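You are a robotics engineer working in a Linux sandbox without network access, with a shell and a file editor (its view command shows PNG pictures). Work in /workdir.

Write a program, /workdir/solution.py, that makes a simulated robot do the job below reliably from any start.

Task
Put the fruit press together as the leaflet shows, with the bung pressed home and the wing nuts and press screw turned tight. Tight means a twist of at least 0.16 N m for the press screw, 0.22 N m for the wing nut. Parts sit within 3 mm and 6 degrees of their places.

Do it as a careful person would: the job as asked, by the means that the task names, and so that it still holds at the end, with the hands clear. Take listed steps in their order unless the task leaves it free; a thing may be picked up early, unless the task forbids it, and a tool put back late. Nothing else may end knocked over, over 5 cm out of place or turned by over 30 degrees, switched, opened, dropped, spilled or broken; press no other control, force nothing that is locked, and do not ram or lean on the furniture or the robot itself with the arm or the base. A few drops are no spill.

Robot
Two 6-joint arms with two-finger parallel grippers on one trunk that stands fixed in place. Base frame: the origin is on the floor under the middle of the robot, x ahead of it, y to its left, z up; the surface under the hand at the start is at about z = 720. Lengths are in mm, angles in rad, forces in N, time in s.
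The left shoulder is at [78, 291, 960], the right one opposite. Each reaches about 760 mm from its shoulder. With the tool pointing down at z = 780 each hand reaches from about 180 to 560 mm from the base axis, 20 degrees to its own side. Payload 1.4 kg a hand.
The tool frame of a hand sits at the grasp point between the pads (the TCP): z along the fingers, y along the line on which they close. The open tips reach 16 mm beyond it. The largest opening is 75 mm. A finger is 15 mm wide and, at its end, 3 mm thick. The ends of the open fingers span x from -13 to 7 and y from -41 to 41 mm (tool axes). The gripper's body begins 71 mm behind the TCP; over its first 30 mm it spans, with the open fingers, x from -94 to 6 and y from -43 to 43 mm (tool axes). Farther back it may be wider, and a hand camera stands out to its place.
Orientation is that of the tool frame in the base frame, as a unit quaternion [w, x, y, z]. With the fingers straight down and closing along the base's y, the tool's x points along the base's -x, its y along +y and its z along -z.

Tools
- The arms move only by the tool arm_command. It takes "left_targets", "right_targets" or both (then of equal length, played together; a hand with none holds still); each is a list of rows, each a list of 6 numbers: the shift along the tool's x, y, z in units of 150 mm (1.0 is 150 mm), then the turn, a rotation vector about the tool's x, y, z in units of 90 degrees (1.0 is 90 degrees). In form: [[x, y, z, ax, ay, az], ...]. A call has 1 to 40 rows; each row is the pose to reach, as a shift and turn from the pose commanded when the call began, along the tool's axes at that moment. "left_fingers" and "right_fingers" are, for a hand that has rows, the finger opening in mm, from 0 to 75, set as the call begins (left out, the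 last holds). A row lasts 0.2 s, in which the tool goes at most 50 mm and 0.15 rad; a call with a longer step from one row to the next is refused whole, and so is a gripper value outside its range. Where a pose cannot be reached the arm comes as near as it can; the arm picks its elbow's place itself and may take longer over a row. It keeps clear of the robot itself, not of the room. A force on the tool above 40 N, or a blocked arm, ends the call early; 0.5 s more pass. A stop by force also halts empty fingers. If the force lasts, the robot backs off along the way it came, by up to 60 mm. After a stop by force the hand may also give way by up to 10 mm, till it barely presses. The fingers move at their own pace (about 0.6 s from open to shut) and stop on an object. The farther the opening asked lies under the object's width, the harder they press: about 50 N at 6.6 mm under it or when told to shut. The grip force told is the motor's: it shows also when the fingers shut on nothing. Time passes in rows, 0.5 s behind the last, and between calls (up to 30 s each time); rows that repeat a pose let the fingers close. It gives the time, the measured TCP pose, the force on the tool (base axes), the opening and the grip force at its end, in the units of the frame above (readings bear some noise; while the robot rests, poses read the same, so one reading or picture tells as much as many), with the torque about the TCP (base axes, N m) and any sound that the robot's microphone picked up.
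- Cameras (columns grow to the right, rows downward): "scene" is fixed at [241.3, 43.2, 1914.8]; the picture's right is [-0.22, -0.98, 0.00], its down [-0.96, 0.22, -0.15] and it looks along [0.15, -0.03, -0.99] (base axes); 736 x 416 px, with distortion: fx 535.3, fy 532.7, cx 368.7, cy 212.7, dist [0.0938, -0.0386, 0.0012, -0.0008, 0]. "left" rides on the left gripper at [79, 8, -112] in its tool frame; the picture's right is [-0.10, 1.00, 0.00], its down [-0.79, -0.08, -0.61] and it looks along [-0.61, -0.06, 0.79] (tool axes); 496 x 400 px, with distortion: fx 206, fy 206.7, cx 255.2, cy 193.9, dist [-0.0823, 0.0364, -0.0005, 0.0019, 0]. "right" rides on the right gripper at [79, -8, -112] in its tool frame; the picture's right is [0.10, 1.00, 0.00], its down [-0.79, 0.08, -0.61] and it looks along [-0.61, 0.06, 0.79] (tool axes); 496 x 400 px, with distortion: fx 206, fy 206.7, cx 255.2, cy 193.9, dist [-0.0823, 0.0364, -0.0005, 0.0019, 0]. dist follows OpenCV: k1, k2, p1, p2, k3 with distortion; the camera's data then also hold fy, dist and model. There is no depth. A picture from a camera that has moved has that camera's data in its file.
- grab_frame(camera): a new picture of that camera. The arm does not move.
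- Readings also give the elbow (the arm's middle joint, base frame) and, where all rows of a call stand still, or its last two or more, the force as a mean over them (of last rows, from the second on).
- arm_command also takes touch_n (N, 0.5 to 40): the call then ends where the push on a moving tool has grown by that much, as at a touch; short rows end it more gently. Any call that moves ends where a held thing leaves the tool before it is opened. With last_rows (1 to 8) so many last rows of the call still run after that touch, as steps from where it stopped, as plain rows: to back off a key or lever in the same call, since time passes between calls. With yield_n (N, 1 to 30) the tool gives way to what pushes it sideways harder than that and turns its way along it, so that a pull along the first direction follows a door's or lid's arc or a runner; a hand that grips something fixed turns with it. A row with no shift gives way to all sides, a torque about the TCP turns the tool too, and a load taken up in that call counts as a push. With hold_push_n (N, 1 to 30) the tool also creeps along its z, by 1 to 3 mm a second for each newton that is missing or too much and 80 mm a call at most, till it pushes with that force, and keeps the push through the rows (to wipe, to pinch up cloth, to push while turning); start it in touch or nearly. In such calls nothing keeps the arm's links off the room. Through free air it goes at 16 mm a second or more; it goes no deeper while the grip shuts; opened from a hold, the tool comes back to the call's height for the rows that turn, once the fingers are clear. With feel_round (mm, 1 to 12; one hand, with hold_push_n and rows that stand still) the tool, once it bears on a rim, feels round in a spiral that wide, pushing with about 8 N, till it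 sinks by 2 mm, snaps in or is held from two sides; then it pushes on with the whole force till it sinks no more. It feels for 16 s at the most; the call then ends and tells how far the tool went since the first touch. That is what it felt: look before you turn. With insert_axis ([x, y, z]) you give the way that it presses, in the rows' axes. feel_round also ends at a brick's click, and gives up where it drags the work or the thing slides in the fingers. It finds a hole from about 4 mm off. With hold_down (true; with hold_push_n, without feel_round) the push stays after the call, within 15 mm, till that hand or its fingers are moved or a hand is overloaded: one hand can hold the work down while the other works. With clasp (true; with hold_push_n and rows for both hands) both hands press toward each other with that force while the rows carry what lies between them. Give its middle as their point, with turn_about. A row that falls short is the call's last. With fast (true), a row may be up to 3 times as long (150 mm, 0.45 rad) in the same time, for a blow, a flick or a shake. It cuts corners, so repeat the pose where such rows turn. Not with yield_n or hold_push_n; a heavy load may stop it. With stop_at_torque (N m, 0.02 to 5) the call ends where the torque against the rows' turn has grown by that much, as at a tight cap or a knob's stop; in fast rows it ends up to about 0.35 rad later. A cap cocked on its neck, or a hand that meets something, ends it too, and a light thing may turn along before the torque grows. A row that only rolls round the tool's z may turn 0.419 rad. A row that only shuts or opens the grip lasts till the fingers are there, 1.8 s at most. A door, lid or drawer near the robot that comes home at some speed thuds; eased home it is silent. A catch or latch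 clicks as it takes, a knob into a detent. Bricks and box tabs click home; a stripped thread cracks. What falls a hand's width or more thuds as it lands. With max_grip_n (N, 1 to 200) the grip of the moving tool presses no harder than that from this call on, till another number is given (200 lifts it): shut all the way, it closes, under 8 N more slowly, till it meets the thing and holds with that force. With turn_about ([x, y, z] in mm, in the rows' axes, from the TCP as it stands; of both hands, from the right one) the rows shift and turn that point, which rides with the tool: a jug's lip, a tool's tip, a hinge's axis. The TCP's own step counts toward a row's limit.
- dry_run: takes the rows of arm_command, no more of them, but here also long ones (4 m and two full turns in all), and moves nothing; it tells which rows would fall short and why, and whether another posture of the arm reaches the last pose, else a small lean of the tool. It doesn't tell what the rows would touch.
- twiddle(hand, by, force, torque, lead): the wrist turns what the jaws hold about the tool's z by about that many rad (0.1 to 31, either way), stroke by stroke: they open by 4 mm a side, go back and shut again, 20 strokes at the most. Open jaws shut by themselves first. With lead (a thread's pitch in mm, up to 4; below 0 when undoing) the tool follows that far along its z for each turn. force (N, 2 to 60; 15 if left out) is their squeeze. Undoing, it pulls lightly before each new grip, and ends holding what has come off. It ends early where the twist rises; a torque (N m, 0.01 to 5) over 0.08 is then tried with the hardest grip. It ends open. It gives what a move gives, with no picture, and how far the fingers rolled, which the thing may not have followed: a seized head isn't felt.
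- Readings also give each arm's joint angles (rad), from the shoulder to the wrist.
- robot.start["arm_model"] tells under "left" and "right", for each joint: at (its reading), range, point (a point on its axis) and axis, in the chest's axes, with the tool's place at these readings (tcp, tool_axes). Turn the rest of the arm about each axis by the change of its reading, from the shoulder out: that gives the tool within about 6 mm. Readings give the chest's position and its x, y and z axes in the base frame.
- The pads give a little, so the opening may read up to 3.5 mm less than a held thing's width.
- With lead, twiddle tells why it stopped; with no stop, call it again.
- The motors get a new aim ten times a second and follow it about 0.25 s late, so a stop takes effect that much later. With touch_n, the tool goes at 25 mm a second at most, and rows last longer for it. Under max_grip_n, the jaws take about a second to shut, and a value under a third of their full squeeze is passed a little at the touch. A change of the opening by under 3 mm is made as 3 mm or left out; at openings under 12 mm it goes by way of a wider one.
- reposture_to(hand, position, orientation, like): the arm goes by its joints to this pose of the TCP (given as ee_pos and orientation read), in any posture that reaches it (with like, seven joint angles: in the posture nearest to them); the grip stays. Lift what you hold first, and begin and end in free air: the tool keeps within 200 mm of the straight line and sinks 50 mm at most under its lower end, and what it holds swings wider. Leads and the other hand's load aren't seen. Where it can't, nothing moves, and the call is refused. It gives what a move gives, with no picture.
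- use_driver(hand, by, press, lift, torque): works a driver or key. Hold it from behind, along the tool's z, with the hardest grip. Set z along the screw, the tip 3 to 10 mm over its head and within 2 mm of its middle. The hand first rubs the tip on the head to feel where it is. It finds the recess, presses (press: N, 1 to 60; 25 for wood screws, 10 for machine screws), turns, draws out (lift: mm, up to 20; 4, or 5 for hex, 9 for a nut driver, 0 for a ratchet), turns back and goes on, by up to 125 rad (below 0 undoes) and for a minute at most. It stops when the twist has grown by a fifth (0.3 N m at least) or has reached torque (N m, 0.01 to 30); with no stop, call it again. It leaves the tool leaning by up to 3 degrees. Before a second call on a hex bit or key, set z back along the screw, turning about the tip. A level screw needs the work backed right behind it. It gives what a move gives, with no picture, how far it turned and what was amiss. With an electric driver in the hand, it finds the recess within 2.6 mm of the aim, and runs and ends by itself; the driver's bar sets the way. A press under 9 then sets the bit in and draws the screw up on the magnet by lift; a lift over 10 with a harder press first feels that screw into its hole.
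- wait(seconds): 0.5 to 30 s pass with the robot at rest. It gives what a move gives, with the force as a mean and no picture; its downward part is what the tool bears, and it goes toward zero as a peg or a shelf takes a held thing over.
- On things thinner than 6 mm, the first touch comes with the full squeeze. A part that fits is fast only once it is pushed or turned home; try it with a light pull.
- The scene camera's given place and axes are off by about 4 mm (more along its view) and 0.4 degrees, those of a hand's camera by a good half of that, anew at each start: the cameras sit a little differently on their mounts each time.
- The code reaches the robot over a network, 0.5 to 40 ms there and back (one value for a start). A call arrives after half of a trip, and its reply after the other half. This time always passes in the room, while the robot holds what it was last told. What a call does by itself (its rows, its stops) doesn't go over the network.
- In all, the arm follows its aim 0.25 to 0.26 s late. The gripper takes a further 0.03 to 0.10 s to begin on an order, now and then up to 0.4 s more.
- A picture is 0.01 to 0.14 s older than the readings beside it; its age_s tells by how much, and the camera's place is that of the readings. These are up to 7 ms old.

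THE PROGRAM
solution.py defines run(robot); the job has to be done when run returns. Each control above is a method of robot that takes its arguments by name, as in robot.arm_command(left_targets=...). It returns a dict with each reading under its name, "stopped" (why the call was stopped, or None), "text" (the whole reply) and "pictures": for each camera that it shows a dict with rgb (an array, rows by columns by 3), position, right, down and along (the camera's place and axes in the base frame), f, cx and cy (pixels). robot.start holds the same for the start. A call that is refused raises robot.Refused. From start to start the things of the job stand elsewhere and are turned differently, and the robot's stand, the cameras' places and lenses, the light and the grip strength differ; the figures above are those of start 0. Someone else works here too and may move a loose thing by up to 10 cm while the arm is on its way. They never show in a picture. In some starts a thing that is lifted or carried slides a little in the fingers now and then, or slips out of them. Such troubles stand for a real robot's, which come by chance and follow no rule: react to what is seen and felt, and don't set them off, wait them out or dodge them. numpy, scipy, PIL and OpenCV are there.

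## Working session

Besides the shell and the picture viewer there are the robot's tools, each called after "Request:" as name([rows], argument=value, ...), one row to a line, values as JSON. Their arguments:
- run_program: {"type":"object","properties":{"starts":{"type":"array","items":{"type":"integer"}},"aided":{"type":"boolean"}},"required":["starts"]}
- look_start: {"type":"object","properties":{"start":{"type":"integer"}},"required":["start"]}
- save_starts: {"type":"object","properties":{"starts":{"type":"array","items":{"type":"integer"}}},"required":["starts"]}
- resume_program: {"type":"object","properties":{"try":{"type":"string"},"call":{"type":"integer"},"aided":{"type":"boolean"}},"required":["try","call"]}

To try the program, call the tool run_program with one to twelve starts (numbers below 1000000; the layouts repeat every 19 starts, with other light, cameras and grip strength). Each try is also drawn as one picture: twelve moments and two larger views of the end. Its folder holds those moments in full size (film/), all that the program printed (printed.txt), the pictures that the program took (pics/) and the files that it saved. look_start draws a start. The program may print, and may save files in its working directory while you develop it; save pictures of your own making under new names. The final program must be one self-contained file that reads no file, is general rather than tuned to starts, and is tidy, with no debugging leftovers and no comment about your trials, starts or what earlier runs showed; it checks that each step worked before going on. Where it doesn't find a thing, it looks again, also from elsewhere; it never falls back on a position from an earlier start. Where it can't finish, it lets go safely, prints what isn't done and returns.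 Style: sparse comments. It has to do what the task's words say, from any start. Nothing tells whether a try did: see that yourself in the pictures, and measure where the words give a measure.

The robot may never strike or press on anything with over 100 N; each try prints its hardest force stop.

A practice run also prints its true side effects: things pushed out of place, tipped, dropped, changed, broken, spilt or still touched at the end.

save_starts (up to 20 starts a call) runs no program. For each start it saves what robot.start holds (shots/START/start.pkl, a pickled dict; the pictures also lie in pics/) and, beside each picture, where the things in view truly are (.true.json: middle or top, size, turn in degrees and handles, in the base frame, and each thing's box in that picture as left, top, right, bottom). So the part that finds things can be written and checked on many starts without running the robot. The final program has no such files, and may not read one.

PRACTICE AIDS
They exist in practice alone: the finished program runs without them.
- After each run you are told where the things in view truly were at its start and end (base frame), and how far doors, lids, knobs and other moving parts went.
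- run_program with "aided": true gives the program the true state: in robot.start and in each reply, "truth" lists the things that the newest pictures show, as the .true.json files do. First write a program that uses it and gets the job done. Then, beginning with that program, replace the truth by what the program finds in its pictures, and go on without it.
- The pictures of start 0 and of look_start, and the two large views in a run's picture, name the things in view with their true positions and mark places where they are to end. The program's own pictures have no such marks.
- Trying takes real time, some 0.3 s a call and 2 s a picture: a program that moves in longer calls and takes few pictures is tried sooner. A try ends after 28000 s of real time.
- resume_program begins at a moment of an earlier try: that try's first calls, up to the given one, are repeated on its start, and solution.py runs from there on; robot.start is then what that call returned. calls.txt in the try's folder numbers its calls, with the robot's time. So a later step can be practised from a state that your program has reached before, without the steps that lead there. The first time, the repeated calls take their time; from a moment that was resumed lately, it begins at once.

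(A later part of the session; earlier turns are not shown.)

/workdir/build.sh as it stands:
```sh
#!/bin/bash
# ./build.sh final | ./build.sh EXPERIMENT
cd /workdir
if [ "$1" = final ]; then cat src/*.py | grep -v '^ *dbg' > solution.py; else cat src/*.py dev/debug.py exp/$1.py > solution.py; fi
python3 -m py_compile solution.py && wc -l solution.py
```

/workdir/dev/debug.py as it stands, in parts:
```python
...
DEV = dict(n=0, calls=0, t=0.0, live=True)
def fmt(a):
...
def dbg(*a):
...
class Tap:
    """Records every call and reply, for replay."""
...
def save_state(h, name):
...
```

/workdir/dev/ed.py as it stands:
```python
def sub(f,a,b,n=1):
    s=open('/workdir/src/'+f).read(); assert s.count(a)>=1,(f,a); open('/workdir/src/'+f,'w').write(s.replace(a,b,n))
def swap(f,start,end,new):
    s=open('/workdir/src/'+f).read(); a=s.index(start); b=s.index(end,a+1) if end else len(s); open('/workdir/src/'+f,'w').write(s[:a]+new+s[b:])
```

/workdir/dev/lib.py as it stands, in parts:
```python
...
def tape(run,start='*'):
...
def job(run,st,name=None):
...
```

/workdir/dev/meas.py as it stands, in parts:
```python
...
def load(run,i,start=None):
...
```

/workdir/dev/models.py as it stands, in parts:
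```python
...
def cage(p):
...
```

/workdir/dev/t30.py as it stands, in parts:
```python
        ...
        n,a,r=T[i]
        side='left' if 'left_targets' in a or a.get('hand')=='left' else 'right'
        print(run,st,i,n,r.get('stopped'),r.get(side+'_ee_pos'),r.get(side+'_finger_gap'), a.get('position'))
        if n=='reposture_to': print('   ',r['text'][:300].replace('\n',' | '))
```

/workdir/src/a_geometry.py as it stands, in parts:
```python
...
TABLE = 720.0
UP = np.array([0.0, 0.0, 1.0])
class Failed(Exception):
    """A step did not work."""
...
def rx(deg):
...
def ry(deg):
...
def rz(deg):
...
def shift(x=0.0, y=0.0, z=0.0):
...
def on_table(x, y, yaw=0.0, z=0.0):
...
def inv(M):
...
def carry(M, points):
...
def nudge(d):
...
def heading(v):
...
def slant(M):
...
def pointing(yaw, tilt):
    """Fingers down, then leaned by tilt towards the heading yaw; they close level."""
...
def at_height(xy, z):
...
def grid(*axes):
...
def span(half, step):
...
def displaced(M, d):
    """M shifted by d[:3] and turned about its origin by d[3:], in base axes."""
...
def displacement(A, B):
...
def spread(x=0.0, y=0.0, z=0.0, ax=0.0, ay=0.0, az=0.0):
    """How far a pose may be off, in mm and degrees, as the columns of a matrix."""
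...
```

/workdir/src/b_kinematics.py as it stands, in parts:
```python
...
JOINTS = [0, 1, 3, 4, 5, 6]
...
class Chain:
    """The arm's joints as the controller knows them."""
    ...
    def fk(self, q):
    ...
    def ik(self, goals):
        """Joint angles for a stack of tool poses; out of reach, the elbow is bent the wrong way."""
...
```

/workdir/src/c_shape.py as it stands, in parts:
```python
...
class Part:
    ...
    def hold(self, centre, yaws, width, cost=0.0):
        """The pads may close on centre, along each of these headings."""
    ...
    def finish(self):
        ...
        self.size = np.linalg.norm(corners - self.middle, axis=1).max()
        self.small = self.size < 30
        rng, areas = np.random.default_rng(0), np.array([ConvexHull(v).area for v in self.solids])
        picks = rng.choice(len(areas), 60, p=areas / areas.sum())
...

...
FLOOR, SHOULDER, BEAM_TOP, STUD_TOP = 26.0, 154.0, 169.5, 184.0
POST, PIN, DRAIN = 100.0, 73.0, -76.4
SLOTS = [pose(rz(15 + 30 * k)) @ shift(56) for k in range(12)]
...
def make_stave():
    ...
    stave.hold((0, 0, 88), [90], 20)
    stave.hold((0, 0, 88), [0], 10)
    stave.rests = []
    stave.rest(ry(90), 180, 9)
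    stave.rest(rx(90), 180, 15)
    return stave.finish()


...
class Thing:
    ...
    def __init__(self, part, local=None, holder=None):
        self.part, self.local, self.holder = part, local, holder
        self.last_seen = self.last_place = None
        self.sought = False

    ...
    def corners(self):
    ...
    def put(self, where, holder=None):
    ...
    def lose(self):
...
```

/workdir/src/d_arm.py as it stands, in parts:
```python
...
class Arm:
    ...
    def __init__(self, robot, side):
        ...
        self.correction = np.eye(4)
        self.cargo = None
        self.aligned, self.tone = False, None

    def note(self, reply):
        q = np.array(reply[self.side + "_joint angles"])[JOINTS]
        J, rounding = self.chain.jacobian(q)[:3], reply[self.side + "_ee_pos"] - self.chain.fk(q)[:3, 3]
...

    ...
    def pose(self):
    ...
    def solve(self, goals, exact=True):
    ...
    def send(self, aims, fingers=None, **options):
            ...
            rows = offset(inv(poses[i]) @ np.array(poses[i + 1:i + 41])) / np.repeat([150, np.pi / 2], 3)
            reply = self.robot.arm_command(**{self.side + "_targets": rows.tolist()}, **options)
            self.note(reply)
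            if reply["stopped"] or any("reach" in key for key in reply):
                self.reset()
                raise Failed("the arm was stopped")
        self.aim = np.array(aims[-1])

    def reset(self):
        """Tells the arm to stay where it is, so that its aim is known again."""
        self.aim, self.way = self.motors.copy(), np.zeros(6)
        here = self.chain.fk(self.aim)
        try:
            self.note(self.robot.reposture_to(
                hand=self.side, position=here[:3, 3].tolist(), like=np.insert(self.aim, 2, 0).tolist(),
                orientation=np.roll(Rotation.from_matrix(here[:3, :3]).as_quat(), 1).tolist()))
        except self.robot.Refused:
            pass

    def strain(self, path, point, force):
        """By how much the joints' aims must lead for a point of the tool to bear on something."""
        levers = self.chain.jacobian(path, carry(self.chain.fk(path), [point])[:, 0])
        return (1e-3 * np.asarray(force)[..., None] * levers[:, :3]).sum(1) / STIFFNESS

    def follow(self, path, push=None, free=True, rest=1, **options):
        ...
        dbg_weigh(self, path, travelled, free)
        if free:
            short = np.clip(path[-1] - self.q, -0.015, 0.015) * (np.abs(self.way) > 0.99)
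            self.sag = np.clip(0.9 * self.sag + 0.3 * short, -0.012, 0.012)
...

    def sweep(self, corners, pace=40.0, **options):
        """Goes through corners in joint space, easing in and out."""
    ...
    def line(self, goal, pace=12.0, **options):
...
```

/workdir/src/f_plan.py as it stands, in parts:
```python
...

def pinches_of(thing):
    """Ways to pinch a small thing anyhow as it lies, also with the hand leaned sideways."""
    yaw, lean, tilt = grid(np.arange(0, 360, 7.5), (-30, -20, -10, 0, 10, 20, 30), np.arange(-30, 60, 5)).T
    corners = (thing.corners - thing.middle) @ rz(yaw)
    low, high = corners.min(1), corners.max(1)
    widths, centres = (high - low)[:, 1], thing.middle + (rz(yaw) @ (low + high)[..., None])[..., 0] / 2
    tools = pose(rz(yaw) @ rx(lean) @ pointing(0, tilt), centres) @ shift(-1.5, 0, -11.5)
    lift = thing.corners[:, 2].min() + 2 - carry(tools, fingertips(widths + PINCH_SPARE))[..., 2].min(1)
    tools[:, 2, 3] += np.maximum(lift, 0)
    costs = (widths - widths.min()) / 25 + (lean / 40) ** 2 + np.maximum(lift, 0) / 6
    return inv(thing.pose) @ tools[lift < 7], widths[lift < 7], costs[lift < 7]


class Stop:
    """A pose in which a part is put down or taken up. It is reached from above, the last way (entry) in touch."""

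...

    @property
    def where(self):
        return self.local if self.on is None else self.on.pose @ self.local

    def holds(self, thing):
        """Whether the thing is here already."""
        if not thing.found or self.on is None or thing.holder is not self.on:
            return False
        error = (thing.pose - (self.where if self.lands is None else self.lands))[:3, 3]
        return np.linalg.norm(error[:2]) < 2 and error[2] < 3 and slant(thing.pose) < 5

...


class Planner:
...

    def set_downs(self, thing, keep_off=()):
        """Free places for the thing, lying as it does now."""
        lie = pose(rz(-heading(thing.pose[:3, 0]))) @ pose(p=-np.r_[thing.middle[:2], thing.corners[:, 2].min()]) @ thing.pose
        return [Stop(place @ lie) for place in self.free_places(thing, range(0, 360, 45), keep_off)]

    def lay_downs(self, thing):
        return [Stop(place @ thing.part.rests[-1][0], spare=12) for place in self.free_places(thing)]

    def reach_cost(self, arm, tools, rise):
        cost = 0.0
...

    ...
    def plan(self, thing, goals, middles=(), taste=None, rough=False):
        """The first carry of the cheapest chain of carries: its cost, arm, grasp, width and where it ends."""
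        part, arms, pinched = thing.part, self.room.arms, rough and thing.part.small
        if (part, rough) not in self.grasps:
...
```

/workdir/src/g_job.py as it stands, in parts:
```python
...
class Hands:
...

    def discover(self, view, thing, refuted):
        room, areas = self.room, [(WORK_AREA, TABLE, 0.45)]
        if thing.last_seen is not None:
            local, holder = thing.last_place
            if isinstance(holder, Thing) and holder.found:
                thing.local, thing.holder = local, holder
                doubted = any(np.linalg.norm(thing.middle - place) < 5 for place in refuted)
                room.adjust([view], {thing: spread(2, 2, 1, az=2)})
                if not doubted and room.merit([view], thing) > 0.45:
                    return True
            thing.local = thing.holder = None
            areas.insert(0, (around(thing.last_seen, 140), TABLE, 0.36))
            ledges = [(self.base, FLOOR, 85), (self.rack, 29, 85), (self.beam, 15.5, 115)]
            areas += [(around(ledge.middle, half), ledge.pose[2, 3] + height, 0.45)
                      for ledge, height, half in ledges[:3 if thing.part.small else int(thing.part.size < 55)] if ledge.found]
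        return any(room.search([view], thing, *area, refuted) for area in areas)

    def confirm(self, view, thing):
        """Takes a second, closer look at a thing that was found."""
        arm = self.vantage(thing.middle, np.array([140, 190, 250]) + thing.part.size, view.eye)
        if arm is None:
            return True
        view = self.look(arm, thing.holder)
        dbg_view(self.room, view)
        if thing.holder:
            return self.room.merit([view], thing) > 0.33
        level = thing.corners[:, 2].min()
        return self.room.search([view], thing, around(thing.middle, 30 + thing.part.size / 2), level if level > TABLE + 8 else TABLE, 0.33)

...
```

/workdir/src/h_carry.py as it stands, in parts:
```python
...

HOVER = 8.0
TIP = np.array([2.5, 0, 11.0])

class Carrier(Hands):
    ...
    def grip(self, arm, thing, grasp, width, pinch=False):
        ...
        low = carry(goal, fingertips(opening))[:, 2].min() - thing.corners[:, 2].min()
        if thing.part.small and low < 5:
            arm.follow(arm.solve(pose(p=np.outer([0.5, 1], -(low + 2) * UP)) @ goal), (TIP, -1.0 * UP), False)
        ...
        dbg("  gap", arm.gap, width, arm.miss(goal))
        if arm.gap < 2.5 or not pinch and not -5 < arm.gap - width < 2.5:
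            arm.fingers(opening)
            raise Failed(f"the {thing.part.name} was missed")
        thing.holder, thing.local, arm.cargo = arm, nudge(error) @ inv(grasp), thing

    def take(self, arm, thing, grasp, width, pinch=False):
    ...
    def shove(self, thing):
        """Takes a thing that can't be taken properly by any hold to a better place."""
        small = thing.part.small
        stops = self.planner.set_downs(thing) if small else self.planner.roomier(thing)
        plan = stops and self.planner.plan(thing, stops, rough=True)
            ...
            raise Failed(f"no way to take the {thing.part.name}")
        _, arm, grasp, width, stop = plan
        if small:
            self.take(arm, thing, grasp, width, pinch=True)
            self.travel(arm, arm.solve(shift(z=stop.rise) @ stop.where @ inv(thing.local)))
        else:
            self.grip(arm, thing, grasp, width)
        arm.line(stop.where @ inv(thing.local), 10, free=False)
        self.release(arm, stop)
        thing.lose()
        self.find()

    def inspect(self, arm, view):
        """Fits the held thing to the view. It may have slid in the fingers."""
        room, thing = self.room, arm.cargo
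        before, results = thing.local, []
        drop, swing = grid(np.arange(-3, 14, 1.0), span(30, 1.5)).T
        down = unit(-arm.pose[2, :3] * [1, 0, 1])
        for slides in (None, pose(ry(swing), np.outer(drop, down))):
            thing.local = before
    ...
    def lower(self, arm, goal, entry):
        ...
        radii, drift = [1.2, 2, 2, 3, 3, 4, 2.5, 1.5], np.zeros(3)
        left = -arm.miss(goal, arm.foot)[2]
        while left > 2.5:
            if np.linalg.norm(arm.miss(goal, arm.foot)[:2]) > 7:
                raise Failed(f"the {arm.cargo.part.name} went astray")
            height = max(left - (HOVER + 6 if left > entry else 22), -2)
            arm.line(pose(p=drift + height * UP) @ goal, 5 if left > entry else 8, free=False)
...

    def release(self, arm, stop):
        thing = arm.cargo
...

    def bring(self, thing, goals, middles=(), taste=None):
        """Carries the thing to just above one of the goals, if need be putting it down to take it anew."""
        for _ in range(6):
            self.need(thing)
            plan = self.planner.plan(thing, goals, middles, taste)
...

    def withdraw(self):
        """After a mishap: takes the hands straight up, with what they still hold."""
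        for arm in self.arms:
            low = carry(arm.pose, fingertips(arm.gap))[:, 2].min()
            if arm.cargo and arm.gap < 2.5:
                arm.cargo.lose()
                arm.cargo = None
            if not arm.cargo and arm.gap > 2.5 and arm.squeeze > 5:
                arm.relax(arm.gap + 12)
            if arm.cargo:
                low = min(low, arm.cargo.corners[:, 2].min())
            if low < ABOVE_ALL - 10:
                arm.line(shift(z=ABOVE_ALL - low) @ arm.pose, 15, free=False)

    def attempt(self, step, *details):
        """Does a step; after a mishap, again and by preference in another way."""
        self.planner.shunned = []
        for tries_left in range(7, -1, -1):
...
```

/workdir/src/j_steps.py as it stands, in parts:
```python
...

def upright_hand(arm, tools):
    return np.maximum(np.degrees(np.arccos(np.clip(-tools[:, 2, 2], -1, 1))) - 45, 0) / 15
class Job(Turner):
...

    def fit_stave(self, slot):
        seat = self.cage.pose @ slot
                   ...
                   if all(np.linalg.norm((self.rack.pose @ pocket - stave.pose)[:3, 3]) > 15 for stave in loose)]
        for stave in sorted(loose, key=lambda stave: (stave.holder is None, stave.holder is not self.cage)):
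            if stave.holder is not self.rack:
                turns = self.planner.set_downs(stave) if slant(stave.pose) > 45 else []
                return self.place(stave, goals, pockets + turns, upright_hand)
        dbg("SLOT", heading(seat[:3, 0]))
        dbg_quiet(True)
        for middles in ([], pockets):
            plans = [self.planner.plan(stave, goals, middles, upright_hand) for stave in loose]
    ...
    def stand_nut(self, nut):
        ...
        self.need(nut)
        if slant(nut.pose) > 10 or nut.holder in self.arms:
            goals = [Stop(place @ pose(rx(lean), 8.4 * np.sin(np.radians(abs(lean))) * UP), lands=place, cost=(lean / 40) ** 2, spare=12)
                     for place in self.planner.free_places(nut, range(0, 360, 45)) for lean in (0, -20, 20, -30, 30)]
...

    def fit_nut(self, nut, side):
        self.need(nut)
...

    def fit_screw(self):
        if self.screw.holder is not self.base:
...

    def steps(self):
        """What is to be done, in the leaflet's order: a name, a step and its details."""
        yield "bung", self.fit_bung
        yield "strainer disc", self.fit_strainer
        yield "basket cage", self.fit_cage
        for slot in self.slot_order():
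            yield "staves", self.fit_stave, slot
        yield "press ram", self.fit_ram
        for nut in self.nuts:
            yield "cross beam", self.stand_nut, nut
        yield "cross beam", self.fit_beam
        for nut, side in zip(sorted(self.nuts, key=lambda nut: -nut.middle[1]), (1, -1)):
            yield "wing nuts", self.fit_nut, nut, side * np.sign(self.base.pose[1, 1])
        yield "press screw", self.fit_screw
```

```bash
cd /workdir && cat > dev/t31.py <<'E'
from lib import *
run,st,side,a0,a1=int(sys.argv[1]),int(sys.argv[2]),sys.argv[3],int(sys.argv[4]),int(sys.argv[5])
T=tape(run,st); ch=Chain(T[0][2],side); C=ch.fk(np.array(T[0][2][side+'_joint angles'])[JOINTS])
for i,(n,a,r) in enumerate(T):
    if n=='arm_command' and side+'_targets' in a:
        rows=np.array(a[side+'_targets']); C=C@nudge(rows[-1]*np.repeat([150,np.pi/2],3))
    elif n=='reposture_to' and a['hand']==side:
        C=pose(Rotation.from_quat(np.roll(a['orientation'],-1)).as_matrix(),a['position'])
    else: continue
    q=np.array(r[side+'_joint angles'])[JOINTS]
    if a0<=i<=a1: print(i,n[:4],len(rows),r['time'],np.degrees(ch.ik(C)-q).round(1),'q',q.round(2),[k for k in r if not k.startswith(('left','right','chest')) and k not in('time','text','stopped')])
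E
cd dev && python3 t31.py 44 3 left 658 790 | cut -c1-170 | awk 'NR<8 || NR%2==0' | head -60
```

```text
659 arm_ 13 1119.5 [ 0.5  1.1  0.2 -1.3  0.7 -0.8] q [-0.2   0.51  2.68 -0.8   1.06 -0.57] []
660 arm_ 5 1120.8 [ 0.   1.4 -0.8 -1.4 -0.9 -0.5] q [-0.2   0.56  2.68 -0.86  1.05 -0.57] ['stopped in row 5 (left hand)']
661 repo 5 1121.5 [-0.1 -0.2  0.3  0.9  0.5 -0. ] q [-0.2   0.56  2.67 -0.87  1.04 -0.57] []
662 arm_ 12 1124.5 [-0.2 -1.2 -1.   1.1 -0.2 -0.1] q [-0.2  -0.07  2.55 -0.12  1.04 -0.57] []
663 arm_ 14 1128.2 [ 0.3  1.  -0.9 -1.8  0.4  0.6] q [ 0.66  0.38  2.01 -0.04  1.11 -0.49] []
665 arm_ 12 1131.2 [ 0.5  1.  -0.4 -1.5  0.8 -0.6] q [ 0.68  0.69  2.07 -0.38  1.14 -0.51] []
666 arm_ 5 1132.8 [ 0.5  1.  -0.9 -1.   0.6  0.5] q [ 0.68  0.72  2.07 -0.42  1.14 -0.5 ] []
667 arm_ 2 1133.7 [ 0.1 -0.1 -0.2 -0.3 -0.1 -0. ] q [ 0.68  0.72  2.07 -0.42  1.14 -0.5 ] []
669 arm_ 6 1136.4 [-0.2 -1.6 -0.9  0.9 -0.8 -0.5] q [ 0.68  0.63  2.07 -0.33  1.14 -0.5 ] []
671 arm_ 21 1143.7 [-0.3 -0.8 -1.5  1.1  0.8 -0.6] q [-0.85  0.09  1.6   1.37  1.52 -0.67] []
694 arm_ 8 1184.6 [ 0.2  0.1  1.3  0.2  1.4 -1.4] q [ 0.55  0.44  2.3   0.04  0.9  -1.  ] []
698 arm_ 18 1192.3 [-0.8 -2.  -1.9  1.4  1.3  0.1] q [-0.84  0.1   1.61  1.38  1.51 -0.66] []
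728 arm_ 22 1245.9 [-0.8 -1.5 -0.9  1.7  1.2  0. ] q [-0.84  0.09  1.63  1.37  1.52 -0.66] []
739 arm_ 23 1272.9 [-0.8 -1.5 -0.8  0.6  0.2  0.1] q [-0.85  0.09  1.62  1.36  1.51 -0.66] []
747 arm_ 9 1297.4 [ 0.6  1.   2.4 -1.1  1.4  0.3] q [0.82 0.84 1.47 0.42 1.77 0.56] []
750 arm_ 3 1300.0 [ 0.2  0.2  2.5 -0.2  0.4 -1.2] q [0.82 0.85 1.47 0.42 1.76 0.56] []
752 arm_ 3 1302.2 [ 0.1 -0.3  2.6 -0.1  0.4 -0.6] q [0.81 0.85 1.47 0.42 1.76 0.55] []
754 arm_ 3 1305.3 [ 0.3  0.2  2.  -0.6  0.7 -0.9] q [0.82 0.9  1.48 0.37 1.76 0.55] []
756 arm_ 2 1307.9 [ 0.  -0.4  0.6  0.1  0.4 -0.3] q [0.82 0.9  1.48 0.37 1.76 0.55] []
758 arm_ 11 1311.8 [ 0.1 -2.4  0.7  0.5  0.2 -0.6] q [0.8  0.71 1.28 0.75 1.75 0.55] []
768 arm_ 20 1338.5 [ 0.7  0.8  0.3 -0.8  1.7  0.4] q [0.85 0.58 1.45 0.86 1.8  0.89] []
772 arm_ 3 1342.5 [ 0.3  0.1  2.  -0.3  0.9 -0.9] q [0.86 0.75 1.63 0.52 1.81 0.89] []
774 arm_ 3 1344.8 [ 0.2 -0.3  2.  -0.2  0.6 -0.3] q [0.85 0.75 1.63 0.52 1.8  0.89] []
776 arm_ 7 1347.9 [ 0.1  0.8  2.4 -1.2  0.2 -0.6] q [0.86 0.82 1.64 0.44 1.8  0.89] []
778 arm_ 3 1350.2 [ 0.1 -0.2  1.9 -0.2  0.4 -0.2] q [0.85 0.82 1.65 0.44 1.8  0.89] []
780 arm_ 1 1352.8 [ 0.1  1.1  2.3 -1.3  1.1 -0.4] q [0.86 0.83 1.65 0.43 1.81 0.89] []
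782 arm_ 12 1356.6 [-0.1 -2.3  0.5  0.5 -0.  -0.8] q [0.84 0.61 1.42 0.86 1.8  0.88] []
785 arm_ 13 1363.7 [-0.3 -0.4  1.  -0.1  1.8 -1.1] q [-0.35  0.58  2.14  0.29  1.24 -1.11] []
787 arm_ 11 1369.6 [ 0.7  0.2 -0.3  0.8  1.9  0.3] q [ 0.19  0.54  1.27  1.    1.52 -0.04] []
```

```bash
cd /workdir && cat > dev/t32.py <<'E'
from lib import *
from scipy.optimize import least_squares
# after each reposture: estimate the base-frame error E of the believed command from later moves
for run,st in ((44,3),(44,11),(43,1),(43,6),(42,6),(41,1)):
    T=tape(run,st)
    for side in ('left','right'):
        ch=Chain(T[0][2],side); C=ch.fk(np.array(T[0][2][side+'_joint angles'])[JOINTS]); segs=[dict(i=0,C=[],q=[],ref=None)]
        for i,(n,a,r) in enumerate(T):
            q=np.array(r[side+'_joint angles'])[JOINTS] if side+'_joint angles' in r else None
            if n=='arm_command' and side+'_targets' in a:
                rows=np.array(a[side+'_targets']); old=C; C=C@nudge(rows[-1]*np.repeat([150,np.pi/2],3))
                if len(rows)>8 and not r['stopped']: segs[-1]['C'].append(C); segs[-1]['q'].append(q)
            elif n=='reposture_to' and a['hand']==side:
                C=pose(Rotation.from_quat(np.roll(a['orientation'],-1)).as_matrix(),a['position'])
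                segs.append(dict(i=i,C=[],q=[],ref=C,meas=ch.fk(q)))
        def leads(s,E=np.eye(4)): return np.degrees(ch.ik(E@np.array(s['C']))-np.array(s['q']))
        m0=leads(segs[0]).mean(0)
        for s in segs[1:]:
            if len(s['C'])<6: continue
            R=s['ref']; f=lambda d:(leads(s,displaced(R,d)@inv(R))-m0).ravel()
            d=least_squares(f,np.zeros(6),x_scale=[1,1,1,.01,.01,.01]).x
            dm=displacement(R,s['meas']); k=np.repeat([1,57.3],3)
            print(run,st,side,s['i'],len(s['C']),'fit',(d*k).round(1),'meas',(dm*k).round(1),'rms',f(0*d).std().round(2),f(dm).std().round(2),f(d).std().round(2))
E
cd dev && python3 t32.py | cut -c1-200
```

```text
44 3 left 661 42 fit [ 6.3 -7.2 -2.4 -1.5 -0.2  0. ] meas [ 4.6 -1.2  2.6 -0.1 -1.1 -0.5] rms 1.14 1.49 0.79
44 3 right 687 27 fit [-1.5 -0.1  0.2 -0.1  0.2  0.3] meas [-0.7 -0.1 -0.7 -0.1  0.2  0. ] rms 0.81 0.81 0.78
43 1 left 231 50 fit [ 4.2 -1.   3.4 -0.6 -1.1 -0.1] meas [ 0.8  0.2  0.2 -0.  -0.1  0.1] rms 1.17 1.11 0.86
43 6 right 745 49 fit [-1.1 -1.5 -1.  -0.4  0.6  0.1] meas [ 0.3 -0.2  0.1 -0.  -0.1  0.1] rms 0.9 0.89 0.76
41 1 left 84 30 fit [-3.1  0.4  0.8  0.2  0.6 -0.1] meas [-0.4  0.  -0.1  0.1  0.1 -0. ] rms 0.92 0.92 0.88
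```

```bash
cd /workdir && grep -l "dry_run" exp/*.py runs/*/solution.py 2>/dev/null | head -5; grep -h -i "dry" runs/00[1-9]*/printed.txt runs/01*/printed.txt 2>/dev/null | head -5 | cut -c1-600; python3 - <<'E'
import pickle
f=open('/workdir/runs/044_start3/tape.pkl','rb'); T=[pickle.load(f)]
for i in range(662): T.append(pickle.load(f))
print(T[660][2]['text']); print(T[661][2]['text']); print(T[661][1])
E
```

```text
runs/003_start0/solution.py
time: 1120.8
left_ee_pos: [395.9, 305.6, 743.2]
left_orientation: [0.424, 0.26, 0.863, -0.084]
left_contact_force: [-1.7, -0.4, 2.9]
left_ft_torque: [0.01, 0.04, 0.05]
left_finger_gap: 14.2
left_gripper_force: 50.3
left_joint angles: [-0.201, 0.557, 0.0, 2.676, -0.857, 1.052, -0.572]
left_elbow: [215.8, 332.1, 1183.9]
right_ee_pos: [225.3, -517.5, 1011.0]
right_orientation: [0.045, 0.089, 0.995, -0.001]
right_contact_force: [1.3, -0.8, 0.2]
right_ft_torque: [-0.01, 0.01, 0.0]
right_finger_gap: 16.0
right_gripper_force: 0.0
right_joint angles: [-0.857, 0.079, 0.0, 1.607, 1.389, 1.51, -0.679]
right_elbow: [87.0, -331.0, 1223.1]
left joints allow a turn about the tool's z of: [1.396, -2.793]
chest position: [0.1, 0.1, 959.9]
chest axes: [[1.0, 0.0, 0.0], [0.0, 1.0, 0.0], [0.0, 0.0, 1.0]]
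stopped in row 5 (left hand): the held thing left the tool; the commanded pose is now the measured one
time: 1121.5
left_ee_pos: [400.4, 304.4, 745.7]
left_orientation: [0.433, 0.264, 0.858, -0.084]
left_contact_force: [1.1, -0.3, 0.2]
left_ft_torque: [-0.01, 0.03, 0.01]
left_finger_gap: 2.8
left_gripper_force: 51.2
left_joint angles: [-0.199, 0.56, 0.0, 2.67, -0.874, 1.044, -0.572]
left_elbow: [216.9, 331.9, 1183.9]
right_ee_pos: [225.4, -517.7, 1010.9]
right_orientation: [0.044, 0.088, 0.995, -0.001]
right_contact_force: [-0.3, -0.2, 0.1]
right_ft_torque: [0.0, 0.02, -0.01]
right_finger_gap: 16.0
right_gripper_force: 0.1
right_joint angles: [-0.857, 0.079, 0.0, 1.607, 1.388, 1.511, -0.677]
right_elbow: [87.0, -331.0, 1223.1]
chest position: [0.1, 0.1, 959.9]
chest axes: [[1.0, 0.0, 0.0], [0.0, 1.0, 0.0], [0.0, 0.0, 1.0]]
{'hand': 'left', 'position': [395.88474595776927, 305.59297571595044, 743.2144881708167], 'like': [-0.20146792512881026, 0.5571822707072839, 0.0, 2.675056602766566, -0.8572414630136089, 1.052392992374851, -0.5721135627264691], 'orientation': [0.42452534751028204, 0.2594495029054787, 0.8633894976044482, -0.08380191041803801]}
```

```bash
cd /workdir && grep -n -A3 "dry_run" runs/003_start0/solution.py | head -20; head -c 1500 runs/003_start0/printed.txt
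```

```text
29:    print(robot.dry_run(left_targets=[[0,0,0.5,0,0,0],[-3,0,0.5,0,0,0]]))
30-    i=0
31-    for y in (300,200,100):
32-        for x,z,t in ((600,1030,-50),(640,960,-50)):
left [ 330  250 1050] err [-21.8 -54.8 -22.3] [ 0.5 -0.3  0.6] None [-0.9, 0.9, -1.7]
time: 0.9
left_ee_pos: [308.2, 195.2, 1027.7]
left_orientation: [0.003, -0.005, 1.0, 0.004]
left_contact_force: [-0.9, 0.9, -1.7]
left_ft_torque: [0.02, -0.03, 0.0]
left_finger_gap: 75.0
left_gripper_force: 0.0
left_joint angles: [0.349, 0.159, 0.0, 1.463, 1.517, 1.581, 0.36]
left_elbow: [117.9, 278.9, 1220.8]
left hand out of reach, approached as far as the arm can: row 2 (row 2: joint 4 at its end (1 is at the shoulder); short by 10.0 mm and 0.0 rad)
right_ee_pos: [268.3, -456.1, 1019.7]
right_orientation: [-0.002, 0.003, 1.0, -0.005]
right_contact_force: [0.6, 0.8, 0.8]
right_ft_torque: [-0.01, 0.01, 0.01]
right_finger_gap: 75.0
right_gripper_force: 0.0
right_joint angles: [-0.548, 0.103, 0.0, 1.56, 1.477, 1.581, -0.541]
right_elbow: [100.0, -324.0, 1222.9]
left joints allow a turn about the tool's z of: [2.443, -1.745]
chest position: [0.1, 0.0, 960.1]
chest axes: [[1.0, 0.0, 0.0], [0.0, 1.0, 0.0], [0.0, 0.0, 1.0]]
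dict_keys(['stopped', 'text', 'time', 'left_ee_pos', 'left_orientation', 'left_contact_force', 'left_ft_torque', 'left_finger_gap', 'left_gripper_force', 'left_joint angles', 'left_elbow', 'left hand out of reach, approached as far as the arm can', 'right_ee_pos', 'right_orientation', 'right_contact_force', 'right_ft_torque', 'right_finger_gap', 'right_gripper_force', 'right_joint angles', 'right_elbow', "left joints allow a turn about the tool's z of", 'chest position', 'ches
```

```bash
cd /workdir && cat > tmp/e.py <<'E'
from ed import *
# --- arm: aim recovered by a probe
swap('d_arm.py','    def reset(self):','    def strain(','''    def reset(self):
        """After a stop the arm's aim is known only roughly."""
        self.note(self.robot.wait(seconds=0.5))
        self.aim, self.way, self.adrift = self.motors.copy(), np.zeros(6), True

    def resync(self):
        """Goes to and fro in free air, and takes the mean of what it falls short for the error of its aim."""
        middle, shorts = self.q, []
        for way in (1, -1, 1, -1):
            goal = middle + way * 0.05 * np.array([1, -1, 1, 1, 1, 1])
            self.sweep([goal], rest=2)
            shorts.append(goal - self.q)
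        dbg("  resync", self, np.degrees(shorts))
        self.aim, self.adrift = self.aim - np.mean(shorts, 0), False

''')
sub('d_arm.py','''        self.cargo = None
        self.aligned, self.tone = False, None''','''        self.cargo, self.held_gap = None, 0.0
        self.aligned, self.adrift, self.tone = False, False, None''')
sub('d_arm.py','        if free:\n','        if free and not self.adrift:\n')
sub('c_shape.py','self.last_seen = self.last_place = None','self.last_seen = self.last_place = self.taken_from = None')
# --- set-downs of a held thing
swap('f_plan.py','    def set_downs(','    def lay_downs(','''    def set_downs(self, thing, keep_off=()):
        """Free places for the thing, lying as it does now or did before it was taken."""
        rest = thing.taken_from.where if thing.holder in self.room.arms else thing.pose
        foot = np.r_[carry(rest, thing.part.middle)[:2], carry(rest, thing.part.corners)[:, 2].min()]
        lie = pose(rz(-heading(rest[:3, 1]))) @ pose(p=-foot) @ rest
        return [Stop(place @ pose(rz(90)) @ lie) for place in self.free_places(thing, range(0, 360, 45), keep_off)]

''')
sub('h_carry.py','''        thing.holder, thing.local, arm.cargo = arm, nudge(error) @ inv(grasp), thing
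''','''        thing.taken_from, arm.held_gap = Stop(thing.pose), arm.gap
        thing.holder, thing.local, arm.cargo = arm, nudge(error) @ inv(grasp), thing
''')
swap('h_carry.py','''        if small:
            self.take(arm, thing, grasp, width, pinch=True)''','    def inspect(','''        if small:
            self.take(arm, thing, grasp, width, pinch=True)
        else:
            self.grip(arm, thing, grasp, width)
        self.put_down(arm, stop, small)
        self.find()

    def put_down(self, arm, stop, lifted=True):
        """Sets down what the hand holds, however it sits in the fingers. It has to be looked for afterwards."""
        thing, goal = arm.cargo, stop.where @ inv(arm.cargo.local)
        if lifted:
            self.travel(arm, arm.solve(shift(z=stop.rise) @ goal))
        arm.line(goal, 10, free=False)
        self.release(arm, stop)
        thing.lose()

''')
sub('h_carry.py','''        left = -arm.miss(goal, arm.foot)[2]
        while left > 2.5:''','''        left = -arm.miss(goal, arm.foot)[2]
        if not entry:
            return arm.line(shift(z=-1.5) @ goal, 5, free=False)
        while left > 2.5:''')
sub('h_carry.py','HOVER + 6 if left > entry else 22','HOVER + 10 if left > entry else 20')
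swap('h_carry.py','    def release(','    def bring(','''    def release(self, arm, stop, sure=False):
        """Lets go and, unless sure of it, looks whether the thing sits in its seat."""
        thing = arm.cargo
        arm.relax()
        arm.cargo, aside = None, (thing.pose - stop.where)[:3, 3] * [1, 1, 0] * (stop.on is None)
        thing.put(pose(p=aside) @ (stop.where if stop.lands is None else stop.lands), stop.on)
        arm.fingers(arm.gap + stop.spare + 1.5)
        top = shift(z=stop.rise) @ arm.pose
        arm.line(shift(z=self.clear_above(thing, arm.pose, arm.gap) + 8) @ arm.pose, 8, free=False)
        if stop.on and not sure:
            self.check(self.look(arm, stop.on), thing, stop.entry)
        arm.line(top, 20, free=False)

''')
swap('h_carry.py','''        for _ in range(6):
            self.need(thing)''','''            _, arm, grasp, width, stop = plan
            if arm.cargo is None:''','''        self.empty_hands(thing)
        for _ in range(7):
            self.need(thing)
            plan = self.planner.plan(thing, goals, middles, taste)
            if plan is None:
                if thing.holder in self.arms:
                    self.empty_hands()
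                elif not self.make_way(thing, lambda: self.planner.plan(thing, goals, middles, taste), goals[0]):
                    self.shove(thing)
                continue
''')
sub('h_carry.py','    def bring(','''    def empty_hands(self, keep=None):
        """Puts back what the hands hold, but for the thing to keep."""
        for arm in self.arms:
            if arm.cargo not in (None, keep):
                self.put_down(arm, arm.cargo.taken_from)
                self.find()

    def bring(''')
swap('h_carry.py','    def withdraw(','    def attempt(','''    def withdraw(self):
        """After a mishap: takes the hands straight up, and puts back what has turned in the fingers."""
        for arm in self.arms:
            low = carry(arm.pose, fingertips(arm.gap))[:, 2].min()
            if arm.cargo and arm.gap < SHUT:
                arm.cargo.lose()
                arm.cargo = None
            if not arm.cargo and arm.gap > SHUT and arm.squeeze > 5:
                arm.relax(arm.gap + 12)
            if arm.cargo:
                low = min(low, arm.cargo.corners[:, 2].min())
            if low < ABOVE_ALL - 10:
                arm.line(shift(z=ABOVE_ALL - low) @ arm.pose, 15, free=False)
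            if arm.cargo and abs(arm.gap - arm.held_gap) > 4:
                self.put_down(arm, arm.cargo.taken_from)

''')
sub('h_carry.py','''                self.find()
                return step(*details)''','''                self.find()
                for arm in self.arms:
                    if arm.adrift:
                        self.park(arm)
                        arm.resync()
                return step(*details)''')
sub('h_carry.py','HOVER = 8.0\n','HOVER, SHUT = 8.0, 1.5\n')
sub('h_carry.py','if arm.gap < 2.5 or not pinch','if arm.gap < SHUT or not pinch')
# --- ledges
swap('g_job.py','    def discover(','    def confirm(','''    def discover(self, view, thing, refuted):
        """Looks for a thing in a picture: in its last seat, close by, anywhere on the table, and on other things."""
        room = self.room
        if thing.last_seen is None:
            return room.search([view], thing, WORK_AREA, TABLE, 0.45, refuted)
        local, holder = thing.last_place
        if isinstance(holder, Thing) and holder.found:
            thing.local, thing.holder = local, holder
            doubted = any(np.linalg.norm(thing.middle - place) < 5 for place in refuted)
            room.adjust([view], {thing: spread(2, 2, 1, az=2)})
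            if not doubted and room.merit([view], thing) > 0.45:
                return True
        thing.local = thing.holder = None
        if any(room.search([view], thing, area, TABLE, least, refuted)
               for area, least in ((around(thing.last_seen, 140), 0.36), (WORK_AREA, 0.45))):
            return True
        ledges = [(self.base, FLOOR, 85), (self.rack, 29, 85), (self.beam, 15.5, 115)]
        for ledge, height, half in ledges[:3 if thing.part.small else int(thing.part.size < 55)]:
            if ledge.found and ledge is not thing:
                level = ledge.pose[2, 3] + height
                if room.search([view], thing, around(ledge.middle, half), level, 0.45, refuted):
                    if room.room_at(np.r_[thing.middle[:2], level - 3], [ledge]) < 0:
                        return True
                    thing.local = None
        return False

''')
# --- steps
sub('j_steps.py','''        self.release(arm, stop)
        if not snapped:''','''        self.release(arm, stop, snapped)
        if not snapped:''')
swap('j_steps.py','    def fit_nut(','    def fit_screw(','''    def fit_nut(self, side):
        """Winds a nut onto the stud on this side; the two nuts are alike."""
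        def order(nut):
            if not nut.found:
                return 2, 0
            if nut.holder is self.base:
                return (-2 if side * nut.local[1, 3] > 0 else 3), 0
            return -(nut.holder in self.arms), np.linalg.norm(nut.middle - goals[0].where[:3, 3])

        goals = [Stop(pose(rz(yaw), (0, side * POST, STUD_TOP - 7)), self.base, 7) for yaw in range(0, 360, 15)]
        nut = min(self.nuts, key=order)
        self.need(nut)
        if nut.holder is not self.base:
            self.stand_nut(nut)
            arm, stop, goal = self.bring(nut, goals, self.planner.set_downs(nut), upright_hand)
            self.enter(arm, stop, goal)
            self.release(arm, stop)
        self.wind(nut, TABLE + BEAM_TOP)

''')
sub('j_steps.py','''        if slant(nut.pose) > 10 or nut.holder in self.arms:
''','''        if slant(nut.taken_from.where if nut.holder in self.arms else nut.pose) > 10:
''')
sub('j_steps.py','''        for nut in self.nuts:
            yield "cross beam", self.stand_nut, nut
''','''        for nut in self.nuts:
            yield "cross beam", self.stand_nut, nut
''')
swap('j_steps.py','        for nut, side in zip(','        yield "press screw"','''        for side in (1, -1):
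            yield "wing nuts", self.fit_nut, side
''')
E
PYTHONPATH=dev python3 tmp/e.py && grep -n "set_downs\|free_places" src/*.py | cut -c1-170
```

```text
src/f_plan.py:151:    def free_places(self, thing, turns=range(0, 360, 30), keep_off=()):
src/f_plan.py:166:    def set_downs(self, thing, keep_off=()):
src/f_plan.py:171:        return [Stop(place @ pose(rz(90)) @ lie) for place in self.free_places(thing, range(0, 360, 45), keep_off)]
src/f_plan.py:174:        return [Stop(place @ thing.part.rests[-1][0], spare=12) for place in self.free_places(thing)]
src/h_carry.py:93:            self.place(blockers[0], self.planner.set_downs(blockers[0], [thing.middle, goal.where[:3, 3]]))
src/h_carry.py:100:        stops = self.planner.set_downs(thing) if small else self.planner.roomier(thing)
src/j_steps.py:43:                turns = self.planner.set_downs(stave) if slant(stave.pose) > 45 else []
src/j_steps.py:72:                     for place in self.planner.free_places(nut, range(0, 360, 45)) for lean in (0, -20, 20, -30, 30)]
src/j_steps.py:92:            arm, stop, goal = self.bring(nut, goals, self.planner.set_downs(nut), upright_hand)
```

```bash
cd /workdir && cat > tmp/e.py <<'E'
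from ed import *
sub('c_shape.py','''    @property
    def middle(self):
        return carry(self.pose, self.part.middle)
''','''    @property
    def resting(self):
        """Its pose, or the one from which it was taken."""
        return self.taken_from.where if isinstance(self.holder, Arm) else self.pose

    @property
    def middle(self):
        return carry(self.pose, self.part.middle)
''')
swap('f_plan.py','    def free_places(','    def reach_cost(','''    def free_places(self, thing, lie, step=45, keep_off=()):
        """For each turn of the thing, lying so, its poses on the open table that suit the one arm, the other and both."""
        spots = at_height(grid(np.arange(NEAR_EDGE + 20, 520, 20), np.arange(-330, 471, 20)), TABLE + 20)
        reaches = np.array([np.abs(np.linalg.norm((spots - arm.chain.shoulder)[:, :2], axis=1) - 340) for arm in self.room.arms])
        lie = pose(p=-np.r_[carry(lie, thing.part.middle)[:2], carry(lie, thing.part.corners)[:, 2].min()]) @ lie
        bulk = thing.part.middle + grid(*(span(half, 30) for half in thing.part.halves))
        footprint, places = np.unique((carry(lie, bulk) * [1, 1, 0]).round(), axis=0), []
        for yaw in range(0, 360, step):
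            points = spots[:, None] + footprint @ rz(yaw).T
            rooms = self.room.clearance(np.dstack([points, 0 * points[..., 0]]), self.obstacles(thing), 95, floor=False)
            usable = (rooms > 25) & (points[..., 0].min(1) > NEAR_EDGE)
            for point in keep_off:
                usable &= np.linalg.norm((points - point)[..., :2], axis=2).min(1) > 170
            best = {np.argmax(np.where(usable, rooms - 0.3 * reach, -NO_WAY)) for reach in (*reaches, reaches.max(0))}
            places += [on_table(*spots[k, :2], yaw) @ lie for k in best if usable[k]]
        return places

    def set_downs(self, thing, keep_off=()):
        return [Stop(place) for place in self.free_places(thing, thing.resting, 45, keep_off)]

    def lay_downs(self, thing):
        return [Stop(place, spare=12) for place in self.free_places(thing, thing.part.rests[-1][0], 30)]

''')
sub('j_steps.py','slant(nut.taken_from.where if nut.holder in self.arms else nut.pose)','slant(nut.resting)')
sub('j_steps.py','self.planner.free_places(nut, range(0, 360, 45))','self.planner.free_places(nut, np.eye(4))')
sub('c_shape.py','''    stave.hold((0, 0, 88), [0], 10)
''','''    stave.hold((0, 0, 88), [0], 10)
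    stave.pinches = [(pose(rz(yaw), (x, y, z)), width, abs(z - 49) / 40) for z in (10, 30, 49, 68, 88)
                     for yaw, width, x, y in ((0, 20, -2.5, 0), (0, 20, 2.5, 0), (90, 10, 0, -3), (90, 10, 0, 3))]
    for x in (-2.5, 2.5):
        stave.hold((x, 0, 86), [90], 20, 0.5)
''')
swap('j_steps.py','''        for stave in sorted(loose, key=lambda stave: (stave.holder is None''','''        dbg("SLOT"''','''        for stave in sorted(loose, key=lambda stave: (stave.holder is None, stave.holder is not self.cage)):
            if stave.holder is not self.rack:
                middles = pockets + (self.planner.set_downs(stave) if slant(stave.resting) > 45 else [])
                if stave.holder is None:
                    self.pick_end(stave, lambda: self.planner.plan(stave, goals, middles, upright_hand))
                return self.place(stave, goals, middles, upright_hand)
''')
sub('j_steps.py','    def fit_stave(','''    def pick_end(self, stave, plan):
        """Takes that end of a fallen stave for its top which gives the better plan."""
        ends, costs = [stave.pose, stave.pose @ pose(ry(180), 98 * UP)], []
        for stave.local in ends:
            costs.append((plan() or [NO_WAY])[0])
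        stave.local = ends[np.argmin(costs)]

    def fit_stave(''')
E
PYTHONPATH=dev python3 tmp/e.py && cat > dev/t33.py <<'E'
from lib import *
h=job(44,11,'s11')
rng=np.random.default_rng(int(sys.argv[1]))
st=[s for s in h.staves if s.holder is h.rack][0]
slot=[s for s in SLOTS if not any(np.linalg.norm((h.cage.pose@s-t.pose)[:2,3])<10 for t in h.staves)][0]
print(fmt(h))
class Got(Exception): pass
def place(thing,goals,middles=(),taste=None):
    t=time.time(); DEV['quiet']=False; p=h.planner.plan(thing,goals,middles,taste); print('   ->',p and round(p[0],2),'%.1fs'%(time.time()-t)); raise Got
h.place=place
for i in range(int(sys.argv[2])):
    while True:
        x,y,yaw=(388,-24,30) if i==0 else (rng.uniform(300,640),rng.uniform(-330,250),rng.uniform(0,360))
        st.put(on_table(x,y,yaw)@st.part.rests[0][0])
        if h.room.room_at(carry(st.pose,st.part.points),h.planner.obstacles(st))>1 or i==0: break
    print('%.0f %.0f %.0f room %.0f'%(x,y,yaw,h.room.room_at(carry(st.pose,st.part.points),h.planner.obstacles(st))),end=' ')
    DEV['quiet']=True
    try: h.fit_stave(slot)
    except Got: pass
E
cd dev && python3 t33.py 0 14 | cut -c1-200
```

```text
base[500.4 106.5 720.2 yaw -0.2 slant 0.0] rack[544.1 -148.9 720.3 yaw -0.2 slant 0.0] basket cage[500.4 106.5 746.2 yaw 89.8 slant 0.0] cross beam[315.2 66.5 720.0 yaw 97.3 slant 0.0] press ram[381.7
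  left [ 0.98 -2.28 -1.47  0.08 -0.98  0.03  0.12  0.04 -1.43 -0.63  0.51  1.9   0.01  3.36 -0.14 -0.03 -0.06]
  right [-2.83 -3.14 -0.35 -0.17 -0.76 -0.4   0.1   0.   -1.67 -1.08  0.15  1.01 -1.56 -2.02 -0.02 -0.03 -0.03]
388 -24 30 room -4 359/76 606 plan stave 10.01 carries 2 left tilts (hd 30 tilt 35) (hd 120 tilt 35) width 20 to [384.5 427.6 725.0 yaw 120.0 slant 90.0]
   -> 10.01 1.1s
618 143 1 room 6    -> None 0.3s
592 -311 263 room 24    -> None 0.2s
633 68 234 room 30    -> None 0.6s
422 1 116 room 19 359/76 606 plan stave 12.14 carries 3 right tilts (hd -64 tilt -25) (hd -64 tilt -25) width 20 to [361.4 -374.1 725.0 yaw 115.9 slant 90.0]
   -> 12.14 0.7s
381 178 21 room 14 359/76 606 plan stave 10.99 carries 2 left tilts (hd 21 tilt 50) (hd 111 tilt 50) width 20 to [357.6 424.3 725.0 yaw 111.1 slant 90.0]
   -> 10.99 0.8s
623 -63 273 room 3    -> None 0.4s
617 -263 262 room 2    -> None 0.3s
615 231 5 room 40 359/76 606 plan stave 12.08 carries 2 left tilts (hd 5 tilt 30) (hd -40 tilt 30) width 20 to [322.3 501.3 725.0 yaw -39.7 slant 90.0]
   -> 12.08 0.8s
594 239 345 room 27 359/76 606 plan stave 9.94 carries 2 left tilts (hd -15 tilt 30) (hd 120 tilt 30) width 20 to [364.2 427.4 725.0 yaw 119.6 slant 90.0]
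   -> 9.94 0.7s
351 234 320 room 3 359/76 606 plan stave 9.90 carries 2 left tilts (hd -40 tilt 10) (hd 140 tilt 10) width 20 to [397.7 438.8 725.0 yaw 140.4 slant 90.0]
   -> 9.9 0.8s
573 206 96 room 8 359/76 606 plan stave 5.90 carries 1 left tilts (hd 96 tilt -30) (hd -45 tilt 60) width 20 to [460.9 146.2 746.2 yaw -45.2 slant 0.0]
   -> 5.9 0.3s
398 10 199 room 9 359/76 606 plan stave 9.38 carries 2 left tilts (hd -161 tilt -5) (hd -0 tilt 85) width 20 to [500.1 -127.7 724.3 yaw -0.2 slant 0.0]
   -> 9.38 1.1s
575 -5 104 room 7    -> None 0.4s
```

```bash
cd /workdir && cat > tmp/e.py <<'E'
from ed import *
swap('c_shape.py','    stave.pinches = [','    for x in (-2.5, 2.5):','')
sub('c_shape.py','        self.small = self.size < 30\n','        self.small, self.slim = self.size < 30, np.sort(self.halves)[1] < 12\n')
swap('f_plan.py','def pinches_of(','class Stop','''def pinches_of(thing):
    """Ways to pinch a slim thing anyhow as it lies, also with the hand leaned sideways."""
    yaw, lean, tilt = grid(np.arange(0, 360, 7.5), (-30, -20, -10, 0, 10, 20, 30), np.arange(-30, 60, 5)).T
    points = (carry(thing.pose, np.r_[thing.part.corners, thing.part.points]) - thing.middle) @ rz(yaw)
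    points *= np.abs(points[..., :1]) < 22
    low, high = points.min(1), points.max(1)
    widths, centres = (high - low)[:, 1], thing.middle + (rz(yaw) @ (low + high)[..., None])[..., 0] / 2
    tools = pose(rz(yaw) @ rx(lean) @ pointing(0, tilt), centres) @ shift(-1.5, 0, -11.5)
    lift = thing.corners[:, 2].min() + 2 - carry(tools, fingertips(widths + PINCH_SPARE))[..., 2].min(1)
    tools[:, 2, 3] += np.maximum(lift, 0)
    costs, usable = (widths - widths.min()) / 25 + (lean / 40) ** 2 + np.maximum(lift, 0) / 6, (lift < 7) & (widths < 62)
    return inv(thing.pose) @ tools[usable], widths[usable], costs[usable]


''')
sub('f_plan.py','rough and thing.part.small','rough and thing.part.slim')
sub('h_carry.py','''        small = thing.part.small
        stops = self.planner.set_downs(thing) if small else''','''        slim = thing.part.slim
        stops = self.planner.set_downs(thing) if slim else''')
sub('h_carry.py','        if small:\n','        if slim:\n')
sub('h_carry.py','self.put_down(arm, stop, small)','self.put_down(arm, stop, slim)')
sub('h_carry.py','if thing.part.small and low < 5','if thing.part.slim and low < 5')
E
PYTHONPATH=dev python3 tmp/e.py && cd dev && python3 - <<'E'
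from lib import *
h=job(44,11,'s11')
print([(t.part.name,t.part.slim) for t in h.room.things if t.part.slim and t.part.name!='stave'], h.staves[0].part.slim)
st=[s for s in h.staves if s.holder is h.rack][0]
for x,y,yaw in ((618,143,1),(592,-311,263),(633,68,234),(623,-63,273),(617,-263,262),(575,-5,104)):
    st.put(on_table(x,y,yaw)@st.part.rests[0][0]); t=time.time()
    p=h.planner.plan(st,h.planner.set_downs(st),rough=True); print(x,y,yaw,p and p[0],time.time()-t)
E
```

```text
[('bung', np.True_), ('wing nut', np.True_), ('wing nut', np.True_)] True
618 143 1 None 0.22272133827209473
359/76 606 plan stave 3.68 carries 1 right tilts (hd -98 tilt -0) (hd -52 tilt -0) width 20.25 to [309.8 -291.4 725.0 yaw -52.0 slant 90.0]
592 -311 263 3.6771173596204867 0.7286930084228516
633 68 234 None 0.15596365928649902
359/76 606 plan stave 6.00 carries 1 right tilts (hd 53 tilt 40) (hd 53 tilt 40) width 57.94 to [317.4 -81.1 725.0 yaw -87.0 slant 90.0]
623 -63 273 6.001867943725337 0.1919245719909668
359/76 606 plan stave 3.89 carries 1 right tilts (hd -98 tilt -10) (hd -52 tilt -10) width 20.25 to [310.5 -290.9 725.0 yaw -53.0 slant 90.0]
617 -263 262 3.894100698708808 0.32342982292175293
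359/76 606 plan stave 4.54 carries 1 right tilts (hd 75 tilt 40) (hd 75 tilt 40) width 40.28 to [411.9 -377.5 725.0 yaw 104.0 slant 90.0]
575 -5 104 4.539502593296163 0.22014927864074707
```

```bash
cd /workdir && cat > tmp/e.py <<'E'
from ed import *
swap('j_steps.py','    def steps(self):',None,'''    def steps(self):
        """What is to be done, in the leaflet's order: the stage, a step and its details."""
        yield "bung", self.fit_bung
        yield "strainer disc", self.fit_strainer
        yield "basket cage", self.fit_cage
        for slot in self.slot_order():
            yield "staves", self.fit_stave, slot
        yield "press ram", self.fit_ram
        for nut in self.nuts:
            yield "cross beam", self.stand_nut, nut
        yield "cross beam", self.fit_beam
        for side in (1, -1):
            yield "wing nuts", self.fit_nut, side
        yield "press screw", self.fit_screw

    def clear_off(self):
        """Puts back whatever is still held, and takes the hands away."""
        for _ in range(3):
            try:
                self.withdraw()
                for arm in self.arms:
                    if arm.cargo:
                        self.put_down(arm, arm.cargo.taken_from)
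                    self.park(arm)
                return
            except Failed as why:
                print(f"While clearing off, {why}.")


def run(robot):
    job, stage = Job(robot), STAGES[0]
    try:
        job.survey()
        dbg_save(job, "survey")
        for stage, *step in job.steps():
            job.attempt(*step)
            dbg_save(job, stage)
        print("The press is put together.")
    except Failed as why:
        print(f"Stopped, as {why}. Not done: {', '.join(STAGES[STAGES.index(stage):])}.")
    job.clear_off()
''')
sub('j_steps.py','def upright_hand(','''STAGES = ["bung", "strainer disc", "basket cage", "staves", "press ram", "cross beam", "wing nuts", "press screw"]


def upright_hand(''')
sub('d_arm.py','''            reply = self.robot.arm_command(**{self.side + "_targets": rows.tolist()}, **options)
            self.note(reply)
''','''            try:
                reply = self.robot.arm_command(**{self.side + "_targets": rows.tolist()}, **options)
            except self.robot.Refused:
                reply = {"stopped": True}
''')
sub('d_arm.py','''                raise Failed("the arm was stopped")
''','''                raise Failed("the arm was stopped")
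            self.note(reply)
''')
E
PYTHONPATH=dev python3 tmp/e.py && cat >> dev/debug.py <<'E'
def dbg_save(h, name):
    if name == 'survey': DEV['k'] = 0; return save_state(h, 'survey.pkl')
    dbg('SAVE', DEV['k'], name); save_state(h, 's%d.pkl' % DEV['k']); DEV['k'] += 1
def carry_on(h, k0, skip=()):
    """Runs the steps after s<k0>.pkl."""
    DEV['k'] = k0 + 1
    try:
        for k, (name, *step) in enumerate(h.steps()):
            if k > k0:
                if name not in skip: h.attempt(*step)
                dbg_save(h, name)
        print('done')
    except Failed as e: print(e)
    h.clear_off()
E
cat > exp/e1.py <<'E'

run0 = run
def run(robot): run0(Tap(robot))
E
cat > exp/e9.py <<'E'

def run(robot):
    h=Job(Tap(robot)); h.survey(); dbg_save(h,'survey'); carry_on(h,-1,('staves',))
E
./build.sh e9
```

```text
2534 solution.py
```

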